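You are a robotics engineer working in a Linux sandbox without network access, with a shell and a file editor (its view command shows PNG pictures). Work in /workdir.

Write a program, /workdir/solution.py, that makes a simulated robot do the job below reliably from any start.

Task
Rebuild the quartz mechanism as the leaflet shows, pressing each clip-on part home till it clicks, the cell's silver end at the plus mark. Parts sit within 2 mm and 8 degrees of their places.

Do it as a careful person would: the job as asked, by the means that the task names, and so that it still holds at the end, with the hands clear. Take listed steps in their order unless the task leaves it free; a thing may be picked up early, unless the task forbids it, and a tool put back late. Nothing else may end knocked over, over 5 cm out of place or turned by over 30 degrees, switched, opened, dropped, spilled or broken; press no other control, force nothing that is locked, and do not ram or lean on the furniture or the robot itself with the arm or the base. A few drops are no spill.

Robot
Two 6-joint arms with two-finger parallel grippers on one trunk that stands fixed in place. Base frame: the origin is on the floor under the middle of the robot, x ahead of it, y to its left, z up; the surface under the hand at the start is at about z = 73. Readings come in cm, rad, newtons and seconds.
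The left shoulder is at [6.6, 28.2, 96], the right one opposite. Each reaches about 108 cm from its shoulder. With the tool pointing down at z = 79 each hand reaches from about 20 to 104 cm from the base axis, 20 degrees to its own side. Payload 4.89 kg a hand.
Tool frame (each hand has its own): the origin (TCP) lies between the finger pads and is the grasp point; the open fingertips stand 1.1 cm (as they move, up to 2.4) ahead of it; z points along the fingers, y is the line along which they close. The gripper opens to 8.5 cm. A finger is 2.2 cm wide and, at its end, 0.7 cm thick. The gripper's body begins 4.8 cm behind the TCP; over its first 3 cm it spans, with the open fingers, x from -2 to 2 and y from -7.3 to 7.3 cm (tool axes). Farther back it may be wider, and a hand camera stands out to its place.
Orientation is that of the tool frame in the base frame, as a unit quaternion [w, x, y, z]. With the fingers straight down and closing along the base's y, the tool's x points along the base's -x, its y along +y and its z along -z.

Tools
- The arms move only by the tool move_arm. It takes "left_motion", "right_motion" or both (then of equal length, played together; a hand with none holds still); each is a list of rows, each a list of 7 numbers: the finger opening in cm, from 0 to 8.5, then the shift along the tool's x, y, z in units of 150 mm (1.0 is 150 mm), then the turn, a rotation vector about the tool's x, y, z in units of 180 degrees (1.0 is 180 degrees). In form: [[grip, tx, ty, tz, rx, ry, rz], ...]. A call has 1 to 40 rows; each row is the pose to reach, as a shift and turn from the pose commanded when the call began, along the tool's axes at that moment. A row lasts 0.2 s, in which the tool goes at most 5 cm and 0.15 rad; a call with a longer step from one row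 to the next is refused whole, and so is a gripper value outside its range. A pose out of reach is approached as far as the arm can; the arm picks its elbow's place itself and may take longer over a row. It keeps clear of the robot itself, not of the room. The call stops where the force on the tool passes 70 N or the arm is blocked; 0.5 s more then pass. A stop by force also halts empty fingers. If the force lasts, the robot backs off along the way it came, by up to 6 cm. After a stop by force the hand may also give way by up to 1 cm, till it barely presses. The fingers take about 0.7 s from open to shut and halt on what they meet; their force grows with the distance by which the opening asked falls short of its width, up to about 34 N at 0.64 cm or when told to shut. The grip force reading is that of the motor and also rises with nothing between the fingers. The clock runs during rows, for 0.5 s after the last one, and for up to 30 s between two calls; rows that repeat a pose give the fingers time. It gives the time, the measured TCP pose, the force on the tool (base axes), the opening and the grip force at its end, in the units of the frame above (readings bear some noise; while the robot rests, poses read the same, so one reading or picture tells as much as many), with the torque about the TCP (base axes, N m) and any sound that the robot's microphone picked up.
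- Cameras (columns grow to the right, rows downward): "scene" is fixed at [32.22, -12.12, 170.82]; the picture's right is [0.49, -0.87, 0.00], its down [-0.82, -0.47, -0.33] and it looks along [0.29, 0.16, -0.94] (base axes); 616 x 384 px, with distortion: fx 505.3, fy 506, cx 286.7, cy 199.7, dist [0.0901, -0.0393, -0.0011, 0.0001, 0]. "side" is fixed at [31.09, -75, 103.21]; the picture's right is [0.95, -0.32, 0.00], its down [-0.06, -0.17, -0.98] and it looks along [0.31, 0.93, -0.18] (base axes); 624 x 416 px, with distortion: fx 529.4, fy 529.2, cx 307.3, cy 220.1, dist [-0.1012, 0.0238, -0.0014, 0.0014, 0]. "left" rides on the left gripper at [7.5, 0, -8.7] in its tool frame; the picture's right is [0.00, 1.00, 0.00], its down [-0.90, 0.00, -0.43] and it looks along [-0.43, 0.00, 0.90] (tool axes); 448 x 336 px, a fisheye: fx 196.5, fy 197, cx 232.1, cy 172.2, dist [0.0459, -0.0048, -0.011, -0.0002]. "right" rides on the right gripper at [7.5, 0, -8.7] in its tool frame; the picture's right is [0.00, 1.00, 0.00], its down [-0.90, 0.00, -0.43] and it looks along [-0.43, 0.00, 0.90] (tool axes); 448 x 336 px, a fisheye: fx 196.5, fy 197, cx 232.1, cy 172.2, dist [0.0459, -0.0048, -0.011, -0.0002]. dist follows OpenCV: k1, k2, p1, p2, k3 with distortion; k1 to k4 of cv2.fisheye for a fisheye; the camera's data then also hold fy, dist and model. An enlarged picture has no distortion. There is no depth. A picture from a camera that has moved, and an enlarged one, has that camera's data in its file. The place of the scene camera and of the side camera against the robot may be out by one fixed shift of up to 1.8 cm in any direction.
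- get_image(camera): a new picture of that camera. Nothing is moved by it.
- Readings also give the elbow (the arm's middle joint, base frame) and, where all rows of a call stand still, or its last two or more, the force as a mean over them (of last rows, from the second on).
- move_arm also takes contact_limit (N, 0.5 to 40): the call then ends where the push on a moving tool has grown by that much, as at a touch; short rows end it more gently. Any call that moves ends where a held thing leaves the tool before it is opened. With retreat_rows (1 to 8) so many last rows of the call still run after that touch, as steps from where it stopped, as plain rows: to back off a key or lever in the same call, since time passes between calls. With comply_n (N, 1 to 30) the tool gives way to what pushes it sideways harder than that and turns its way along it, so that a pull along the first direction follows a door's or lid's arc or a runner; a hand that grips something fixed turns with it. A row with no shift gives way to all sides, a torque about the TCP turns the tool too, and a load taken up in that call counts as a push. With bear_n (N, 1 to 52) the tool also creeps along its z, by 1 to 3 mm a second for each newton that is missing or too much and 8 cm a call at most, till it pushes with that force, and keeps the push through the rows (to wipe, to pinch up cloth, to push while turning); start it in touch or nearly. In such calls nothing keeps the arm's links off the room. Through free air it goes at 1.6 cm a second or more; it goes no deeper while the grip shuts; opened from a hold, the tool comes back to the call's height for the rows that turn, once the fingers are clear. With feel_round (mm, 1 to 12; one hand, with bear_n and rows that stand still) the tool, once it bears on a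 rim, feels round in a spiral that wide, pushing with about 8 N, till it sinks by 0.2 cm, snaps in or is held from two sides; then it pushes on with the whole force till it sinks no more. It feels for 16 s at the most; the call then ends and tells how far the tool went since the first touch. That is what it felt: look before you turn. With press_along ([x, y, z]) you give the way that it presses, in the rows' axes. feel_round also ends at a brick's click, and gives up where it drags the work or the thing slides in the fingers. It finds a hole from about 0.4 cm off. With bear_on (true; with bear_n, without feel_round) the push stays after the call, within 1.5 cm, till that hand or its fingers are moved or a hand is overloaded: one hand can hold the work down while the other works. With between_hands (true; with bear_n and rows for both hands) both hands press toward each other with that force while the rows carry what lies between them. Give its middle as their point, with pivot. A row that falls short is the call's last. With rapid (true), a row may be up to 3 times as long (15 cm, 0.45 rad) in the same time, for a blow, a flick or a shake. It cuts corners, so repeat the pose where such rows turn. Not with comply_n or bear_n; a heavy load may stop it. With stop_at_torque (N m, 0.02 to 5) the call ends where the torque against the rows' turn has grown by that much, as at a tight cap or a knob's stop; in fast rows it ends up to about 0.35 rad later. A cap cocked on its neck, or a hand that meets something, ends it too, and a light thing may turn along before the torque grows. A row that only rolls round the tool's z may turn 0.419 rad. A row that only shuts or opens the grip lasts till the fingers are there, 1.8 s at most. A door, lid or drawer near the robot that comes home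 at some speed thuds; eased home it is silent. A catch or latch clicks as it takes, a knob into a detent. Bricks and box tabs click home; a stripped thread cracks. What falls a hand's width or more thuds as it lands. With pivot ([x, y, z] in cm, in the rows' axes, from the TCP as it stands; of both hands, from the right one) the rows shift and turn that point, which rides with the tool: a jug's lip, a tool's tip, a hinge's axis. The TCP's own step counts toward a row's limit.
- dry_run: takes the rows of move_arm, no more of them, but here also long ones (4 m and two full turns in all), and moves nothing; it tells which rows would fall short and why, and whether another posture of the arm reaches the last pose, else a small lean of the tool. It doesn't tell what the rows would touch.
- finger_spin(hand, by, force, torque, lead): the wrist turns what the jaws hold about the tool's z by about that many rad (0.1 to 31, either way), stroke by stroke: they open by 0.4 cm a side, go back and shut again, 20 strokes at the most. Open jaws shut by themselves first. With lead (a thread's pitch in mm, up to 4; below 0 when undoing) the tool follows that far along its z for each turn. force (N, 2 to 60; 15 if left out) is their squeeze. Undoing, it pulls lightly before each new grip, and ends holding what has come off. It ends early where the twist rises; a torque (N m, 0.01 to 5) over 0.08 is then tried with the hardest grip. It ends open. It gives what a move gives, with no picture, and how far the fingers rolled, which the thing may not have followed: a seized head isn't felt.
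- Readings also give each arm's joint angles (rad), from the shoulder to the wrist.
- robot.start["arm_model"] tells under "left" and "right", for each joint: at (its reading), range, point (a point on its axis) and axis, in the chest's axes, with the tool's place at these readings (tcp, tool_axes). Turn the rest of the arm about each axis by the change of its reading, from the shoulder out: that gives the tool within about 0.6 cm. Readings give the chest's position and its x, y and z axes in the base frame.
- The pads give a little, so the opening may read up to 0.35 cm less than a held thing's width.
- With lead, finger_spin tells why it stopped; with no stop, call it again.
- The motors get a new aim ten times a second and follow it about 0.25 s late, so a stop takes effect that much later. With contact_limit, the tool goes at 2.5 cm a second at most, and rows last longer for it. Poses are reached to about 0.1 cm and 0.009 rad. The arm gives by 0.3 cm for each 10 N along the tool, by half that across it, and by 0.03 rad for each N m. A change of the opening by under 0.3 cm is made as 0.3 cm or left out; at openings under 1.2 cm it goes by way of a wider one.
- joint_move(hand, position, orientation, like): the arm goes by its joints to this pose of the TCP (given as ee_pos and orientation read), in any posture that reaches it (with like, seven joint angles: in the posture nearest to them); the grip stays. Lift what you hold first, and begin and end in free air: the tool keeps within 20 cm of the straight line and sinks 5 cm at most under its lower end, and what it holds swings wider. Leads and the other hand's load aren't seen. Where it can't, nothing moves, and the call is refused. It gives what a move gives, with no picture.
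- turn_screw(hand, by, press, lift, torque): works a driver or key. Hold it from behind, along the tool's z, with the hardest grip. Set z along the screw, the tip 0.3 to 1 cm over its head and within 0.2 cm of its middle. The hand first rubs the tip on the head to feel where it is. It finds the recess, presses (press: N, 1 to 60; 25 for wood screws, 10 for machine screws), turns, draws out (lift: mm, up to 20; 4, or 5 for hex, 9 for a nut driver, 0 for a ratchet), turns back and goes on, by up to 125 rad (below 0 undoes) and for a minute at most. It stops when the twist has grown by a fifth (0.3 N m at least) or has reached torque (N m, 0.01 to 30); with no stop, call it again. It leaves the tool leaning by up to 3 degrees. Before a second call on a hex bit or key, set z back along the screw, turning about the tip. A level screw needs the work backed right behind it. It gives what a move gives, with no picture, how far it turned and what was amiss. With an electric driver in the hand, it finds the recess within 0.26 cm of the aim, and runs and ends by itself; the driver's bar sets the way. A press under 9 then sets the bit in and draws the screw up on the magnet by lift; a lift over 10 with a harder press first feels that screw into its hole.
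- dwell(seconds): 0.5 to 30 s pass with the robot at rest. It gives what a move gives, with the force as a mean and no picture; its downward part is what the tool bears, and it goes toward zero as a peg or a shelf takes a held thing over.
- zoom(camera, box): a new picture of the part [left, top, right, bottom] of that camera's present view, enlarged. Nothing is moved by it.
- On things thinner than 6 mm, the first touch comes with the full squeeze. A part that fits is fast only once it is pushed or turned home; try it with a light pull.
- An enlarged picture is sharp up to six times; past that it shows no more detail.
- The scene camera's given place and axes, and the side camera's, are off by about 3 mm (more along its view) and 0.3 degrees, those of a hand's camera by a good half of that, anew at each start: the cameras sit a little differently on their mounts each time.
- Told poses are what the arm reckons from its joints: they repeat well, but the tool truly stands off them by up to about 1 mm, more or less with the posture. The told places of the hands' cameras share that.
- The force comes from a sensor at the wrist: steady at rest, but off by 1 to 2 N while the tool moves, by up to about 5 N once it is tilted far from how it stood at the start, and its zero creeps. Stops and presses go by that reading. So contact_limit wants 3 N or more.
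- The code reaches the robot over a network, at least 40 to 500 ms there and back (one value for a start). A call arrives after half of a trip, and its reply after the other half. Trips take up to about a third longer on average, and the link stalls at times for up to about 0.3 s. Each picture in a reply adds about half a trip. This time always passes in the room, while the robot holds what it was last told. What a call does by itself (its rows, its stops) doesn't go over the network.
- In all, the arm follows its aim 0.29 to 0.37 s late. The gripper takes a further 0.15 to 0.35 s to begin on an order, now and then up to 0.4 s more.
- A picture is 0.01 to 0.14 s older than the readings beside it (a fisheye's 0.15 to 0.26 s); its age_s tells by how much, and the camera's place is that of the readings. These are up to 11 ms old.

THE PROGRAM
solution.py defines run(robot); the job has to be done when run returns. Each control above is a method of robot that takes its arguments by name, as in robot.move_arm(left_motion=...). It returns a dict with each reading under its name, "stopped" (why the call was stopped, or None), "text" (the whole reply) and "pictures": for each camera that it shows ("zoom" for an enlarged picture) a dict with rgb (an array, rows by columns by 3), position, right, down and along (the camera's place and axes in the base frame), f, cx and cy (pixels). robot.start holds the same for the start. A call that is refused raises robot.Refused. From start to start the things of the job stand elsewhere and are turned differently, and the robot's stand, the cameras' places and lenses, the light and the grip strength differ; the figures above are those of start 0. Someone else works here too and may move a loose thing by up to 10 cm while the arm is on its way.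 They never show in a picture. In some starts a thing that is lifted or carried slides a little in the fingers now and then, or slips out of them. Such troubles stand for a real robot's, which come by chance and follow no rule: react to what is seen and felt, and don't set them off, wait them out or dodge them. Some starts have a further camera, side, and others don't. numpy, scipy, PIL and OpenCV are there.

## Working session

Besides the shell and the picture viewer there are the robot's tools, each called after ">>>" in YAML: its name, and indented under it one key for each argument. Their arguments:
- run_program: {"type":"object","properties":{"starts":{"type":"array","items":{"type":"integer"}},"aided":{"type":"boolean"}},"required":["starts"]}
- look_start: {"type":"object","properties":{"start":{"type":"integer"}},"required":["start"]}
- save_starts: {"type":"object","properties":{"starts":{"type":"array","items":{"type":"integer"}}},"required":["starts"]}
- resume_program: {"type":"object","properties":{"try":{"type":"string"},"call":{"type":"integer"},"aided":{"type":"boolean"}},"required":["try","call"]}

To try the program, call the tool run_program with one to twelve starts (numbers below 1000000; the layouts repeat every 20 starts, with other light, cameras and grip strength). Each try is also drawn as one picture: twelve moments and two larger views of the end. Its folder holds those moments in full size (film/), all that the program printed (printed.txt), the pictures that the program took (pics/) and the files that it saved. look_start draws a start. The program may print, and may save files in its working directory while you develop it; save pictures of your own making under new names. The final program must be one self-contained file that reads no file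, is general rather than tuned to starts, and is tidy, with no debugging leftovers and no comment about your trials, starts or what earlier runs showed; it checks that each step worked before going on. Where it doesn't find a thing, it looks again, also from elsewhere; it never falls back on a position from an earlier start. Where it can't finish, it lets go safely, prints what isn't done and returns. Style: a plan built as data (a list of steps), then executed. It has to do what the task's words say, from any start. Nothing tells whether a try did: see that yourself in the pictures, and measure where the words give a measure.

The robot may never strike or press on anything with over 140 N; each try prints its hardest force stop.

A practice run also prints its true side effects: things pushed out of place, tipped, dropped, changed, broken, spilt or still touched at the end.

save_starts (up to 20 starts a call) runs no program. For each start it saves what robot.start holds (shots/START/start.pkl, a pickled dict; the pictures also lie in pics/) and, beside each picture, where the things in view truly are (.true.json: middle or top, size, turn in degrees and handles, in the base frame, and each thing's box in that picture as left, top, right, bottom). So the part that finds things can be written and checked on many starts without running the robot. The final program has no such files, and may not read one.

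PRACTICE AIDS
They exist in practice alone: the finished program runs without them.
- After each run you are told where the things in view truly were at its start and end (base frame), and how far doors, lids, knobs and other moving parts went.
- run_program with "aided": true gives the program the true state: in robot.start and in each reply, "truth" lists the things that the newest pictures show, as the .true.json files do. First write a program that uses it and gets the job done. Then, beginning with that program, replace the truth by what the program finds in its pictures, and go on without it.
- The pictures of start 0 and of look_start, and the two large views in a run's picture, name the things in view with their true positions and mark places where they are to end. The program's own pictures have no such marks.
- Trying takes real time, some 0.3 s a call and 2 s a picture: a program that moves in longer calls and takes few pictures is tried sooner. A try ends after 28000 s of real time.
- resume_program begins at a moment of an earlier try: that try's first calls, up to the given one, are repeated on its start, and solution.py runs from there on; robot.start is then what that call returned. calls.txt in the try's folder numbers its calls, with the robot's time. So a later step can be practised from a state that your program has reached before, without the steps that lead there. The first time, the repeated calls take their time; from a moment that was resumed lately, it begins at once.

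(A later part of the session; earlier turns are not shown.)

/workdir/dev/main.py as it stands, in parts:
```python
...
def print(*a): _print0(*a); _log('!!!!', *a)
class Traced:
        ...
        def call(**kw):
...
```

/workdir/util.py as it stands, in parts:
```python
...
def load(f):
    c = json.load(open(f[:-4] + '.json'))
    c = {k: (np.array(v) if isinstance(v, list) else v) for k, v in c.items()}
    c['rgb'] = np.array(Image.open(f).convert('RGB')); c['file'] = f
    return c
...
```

View /workdir/runs/064_start139/film.png

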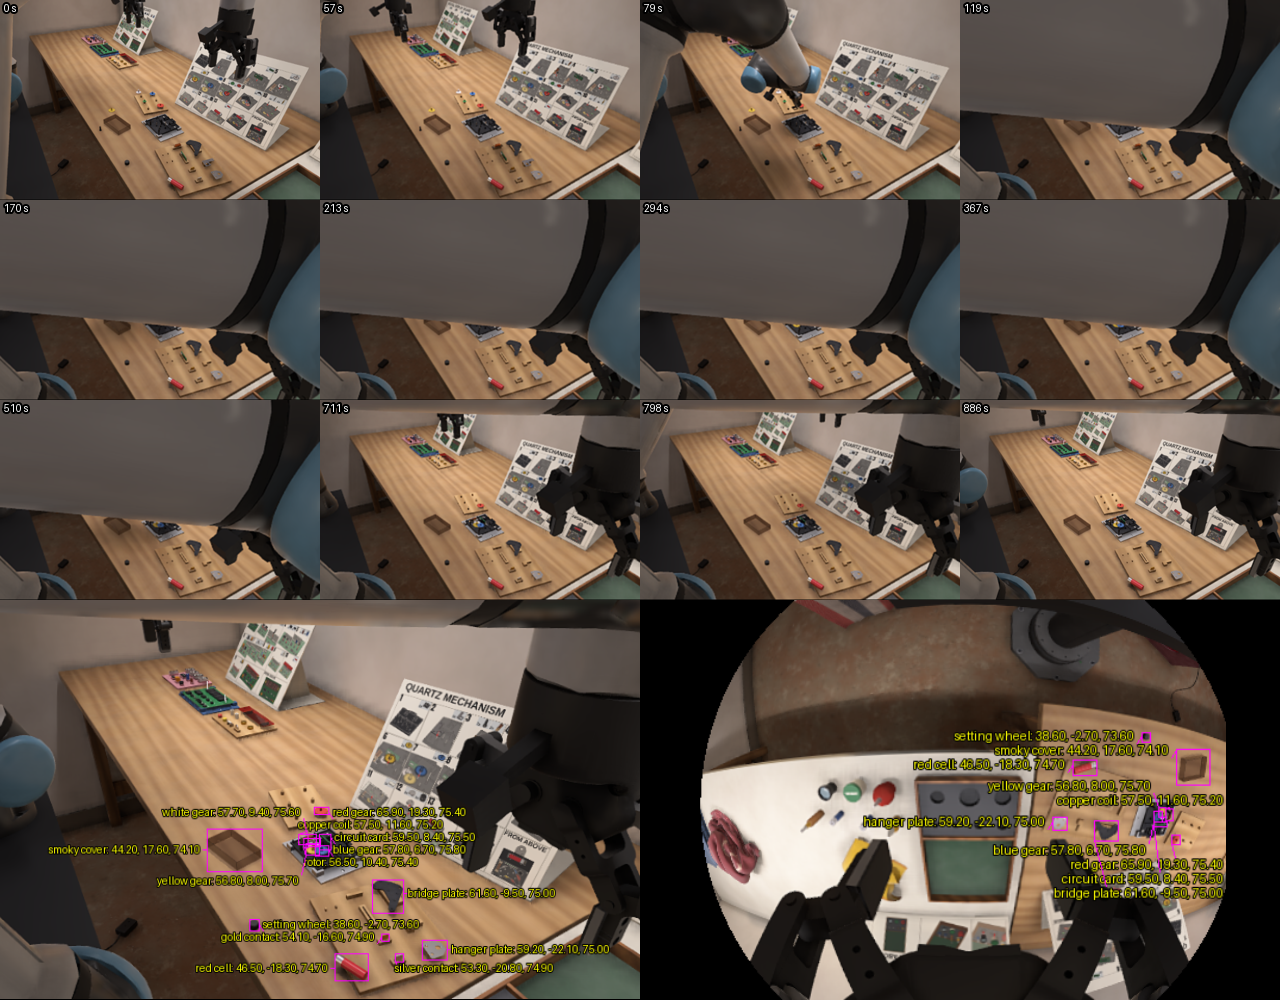

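```bash
cd /workdir && cat > vq.py <<'E'
"""vq.py RUN_startN call...: zoom pictures of a final-build run -> v/a.png"""
import sys,glob,json
from PIL import Image, ImageDraw
def pics(run):
    d='/workdir/runs/'+run
    calls=[int(l.split()[0]) for l in open(d+'/calls.txt') if ' zoom' in l]
    fs=sorted(glob.glob(d+'/pics/*_zoom.png'),key=lambda f:int(f.split('/')[-1].split('_')[0]))
    return dict(zip(calls,fs))
if __name__=='__main__':
    P=pics(sys.argv[1]); want=[int(a) for a in sys.argv[2:]]
    W=Image.new('RGB',(480*min(3,len(want)),480*((len(want)+2)//3)))
    for k,n in enumerate(want):
        im=Image.open(P[n]).convert('RGB').resize((480,480),Image.BICUBIC); ImageDraw.Draw(im).text((4,4),str(n),fill='yellow')
        W.paste(im,(480*(k%3),480*(k//3))); j=json.load(open(P[n][:-4]+'.json')); print(n,[round(v,1) for v in j['position']],[round(v,2) for v in j['along']])
    W.save('/workdir/v/a.png')
E
python3 vq.py 064_start139 213 226 228 230 244 246
```

```text
213 [52.8, 16.8, 117.8] [0.43, -0.0, -0.9]
226 [52.8, 16.8, 117.7] [0.43, -0.0, -0.9]
228 [51.3, 25.1, 91.5] [0.28, -0.33, -0.9]
230 [48.6, 19.5, 91.5] [0.43, -0.01, -0.9]
244 [52.7, 16.8, 117.7] [0.43, 0.0, -0.9]
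246 [56.7, 31.4, 91.5] [0.28, -0.33, -0.9]
```

View /workdir/v/a.png

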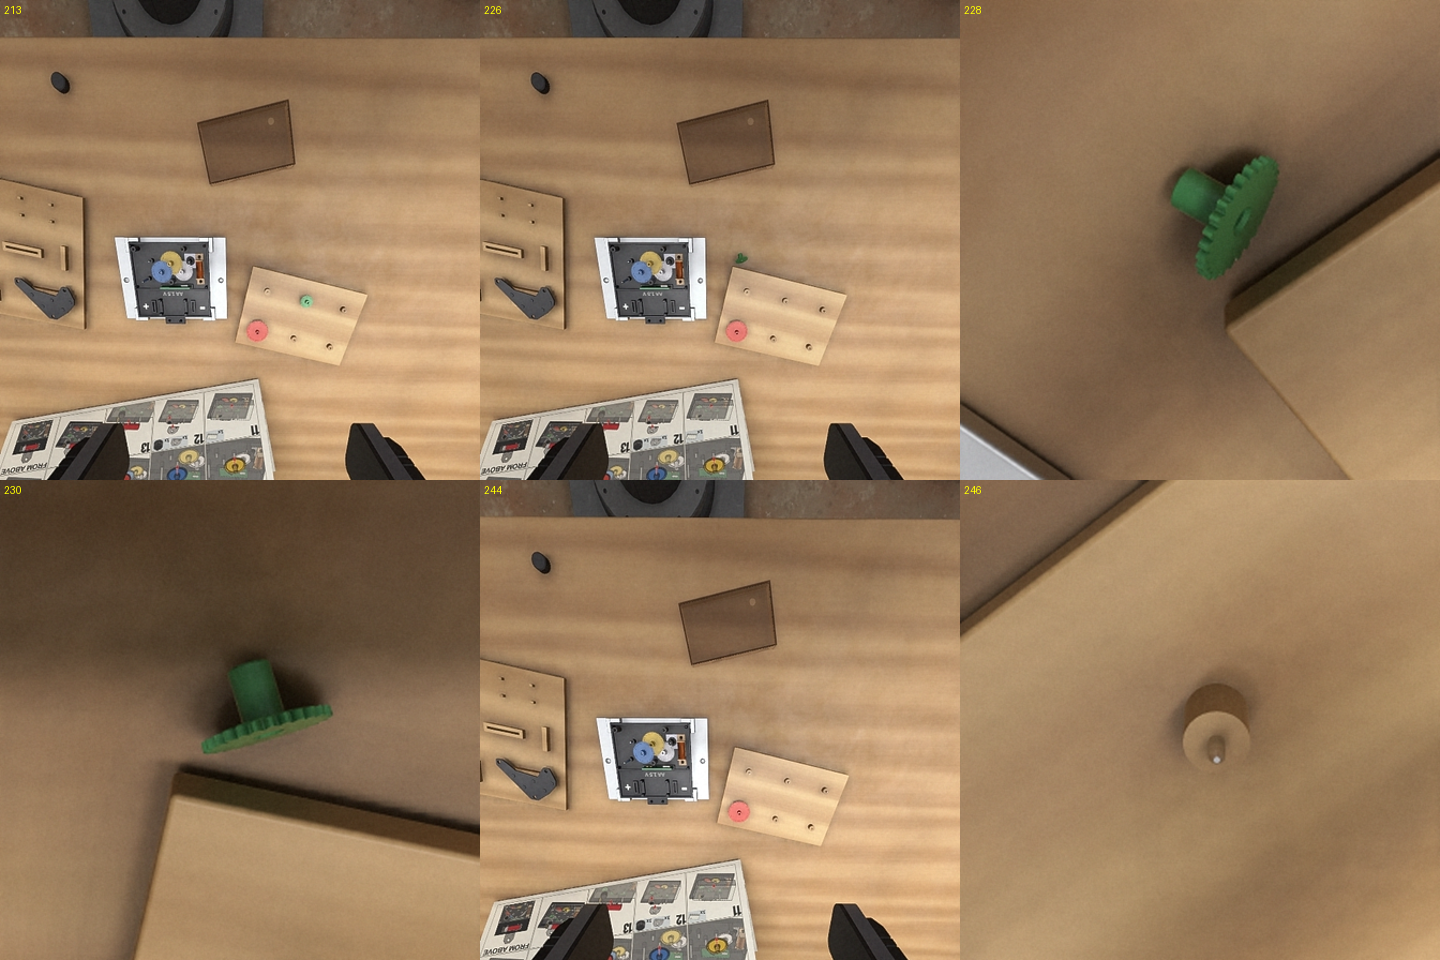

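```bash
cd /workdir && python3 - <<'E'
from vq import pics
from PIL import Image, ImageDraw
W=Image.new('RGB',(400*4,400*2))
for r,run in enumerate(('064_start131','064_start132')):
    P=pics(run); ns=sorted(P); print(len(ns))
    # 19 survey pictures, then six pictures a part: the sixth is the check after fitting
    want=[ns[19+6*1+5], ns[19+6*4+5], ns[19+6*9+5], ns[-1]]
    for k,n in enumerate(want):
        im=Image.open(P[n]).convert('RGB').resize((400,400),Image.BICUBIC); ImageDraw.Draw(im).text((4,4),f'{run} {n}',fill='yellow')
        W.paste(im,(400*k,400*r))
W.save('v/a.png')
E
cmp solution.py final_063.py && echo "solution.py is the tested file"; cmp solution.py runs/064_start139/solution.py && echo same_as_run
```

```text
115
117
solution.py is the tested file
same_as_run
```

View /workdir/v/a.png

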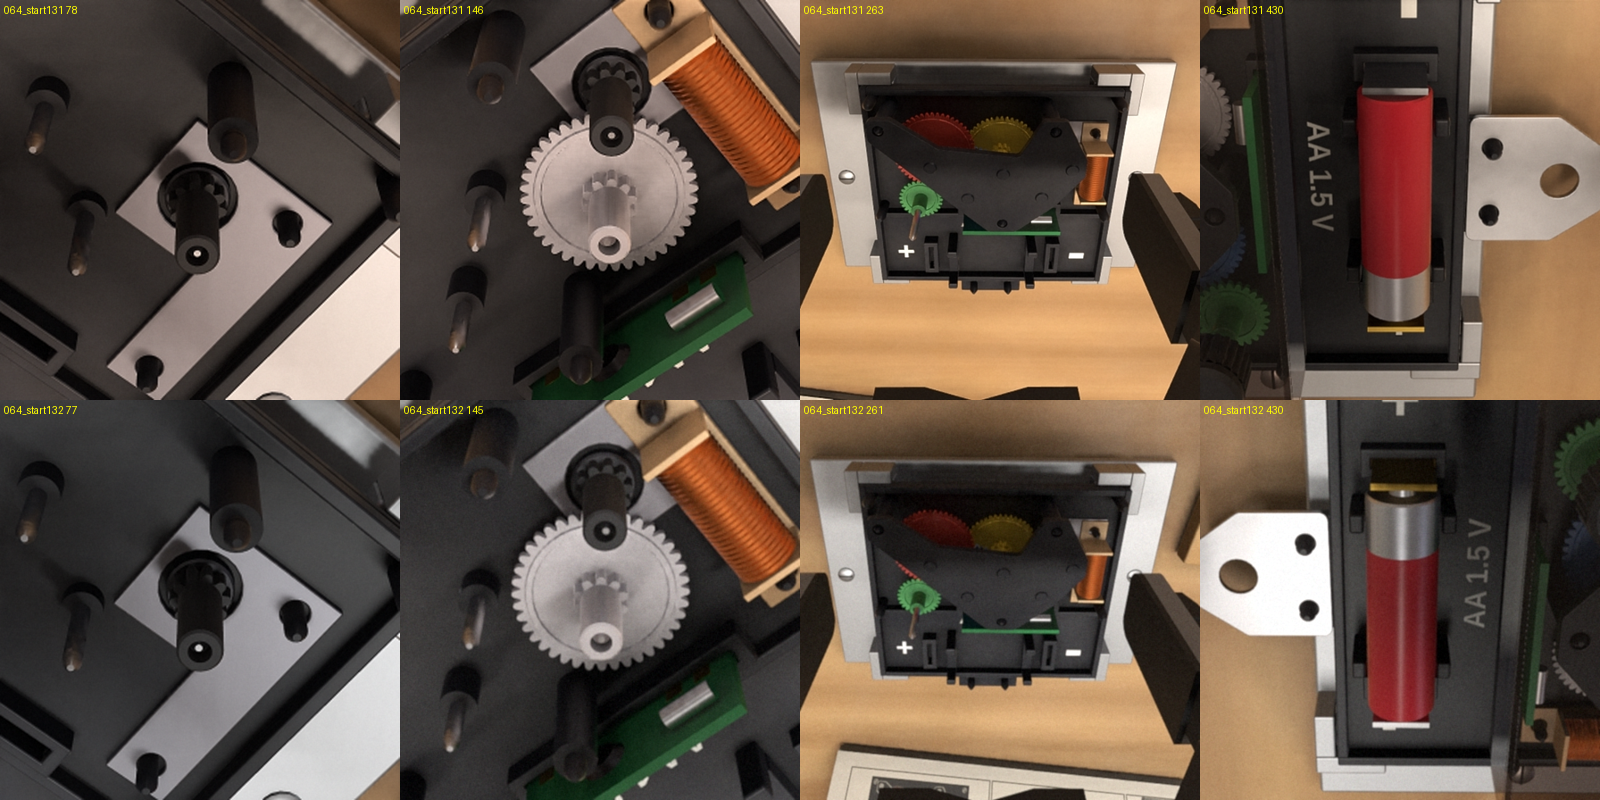

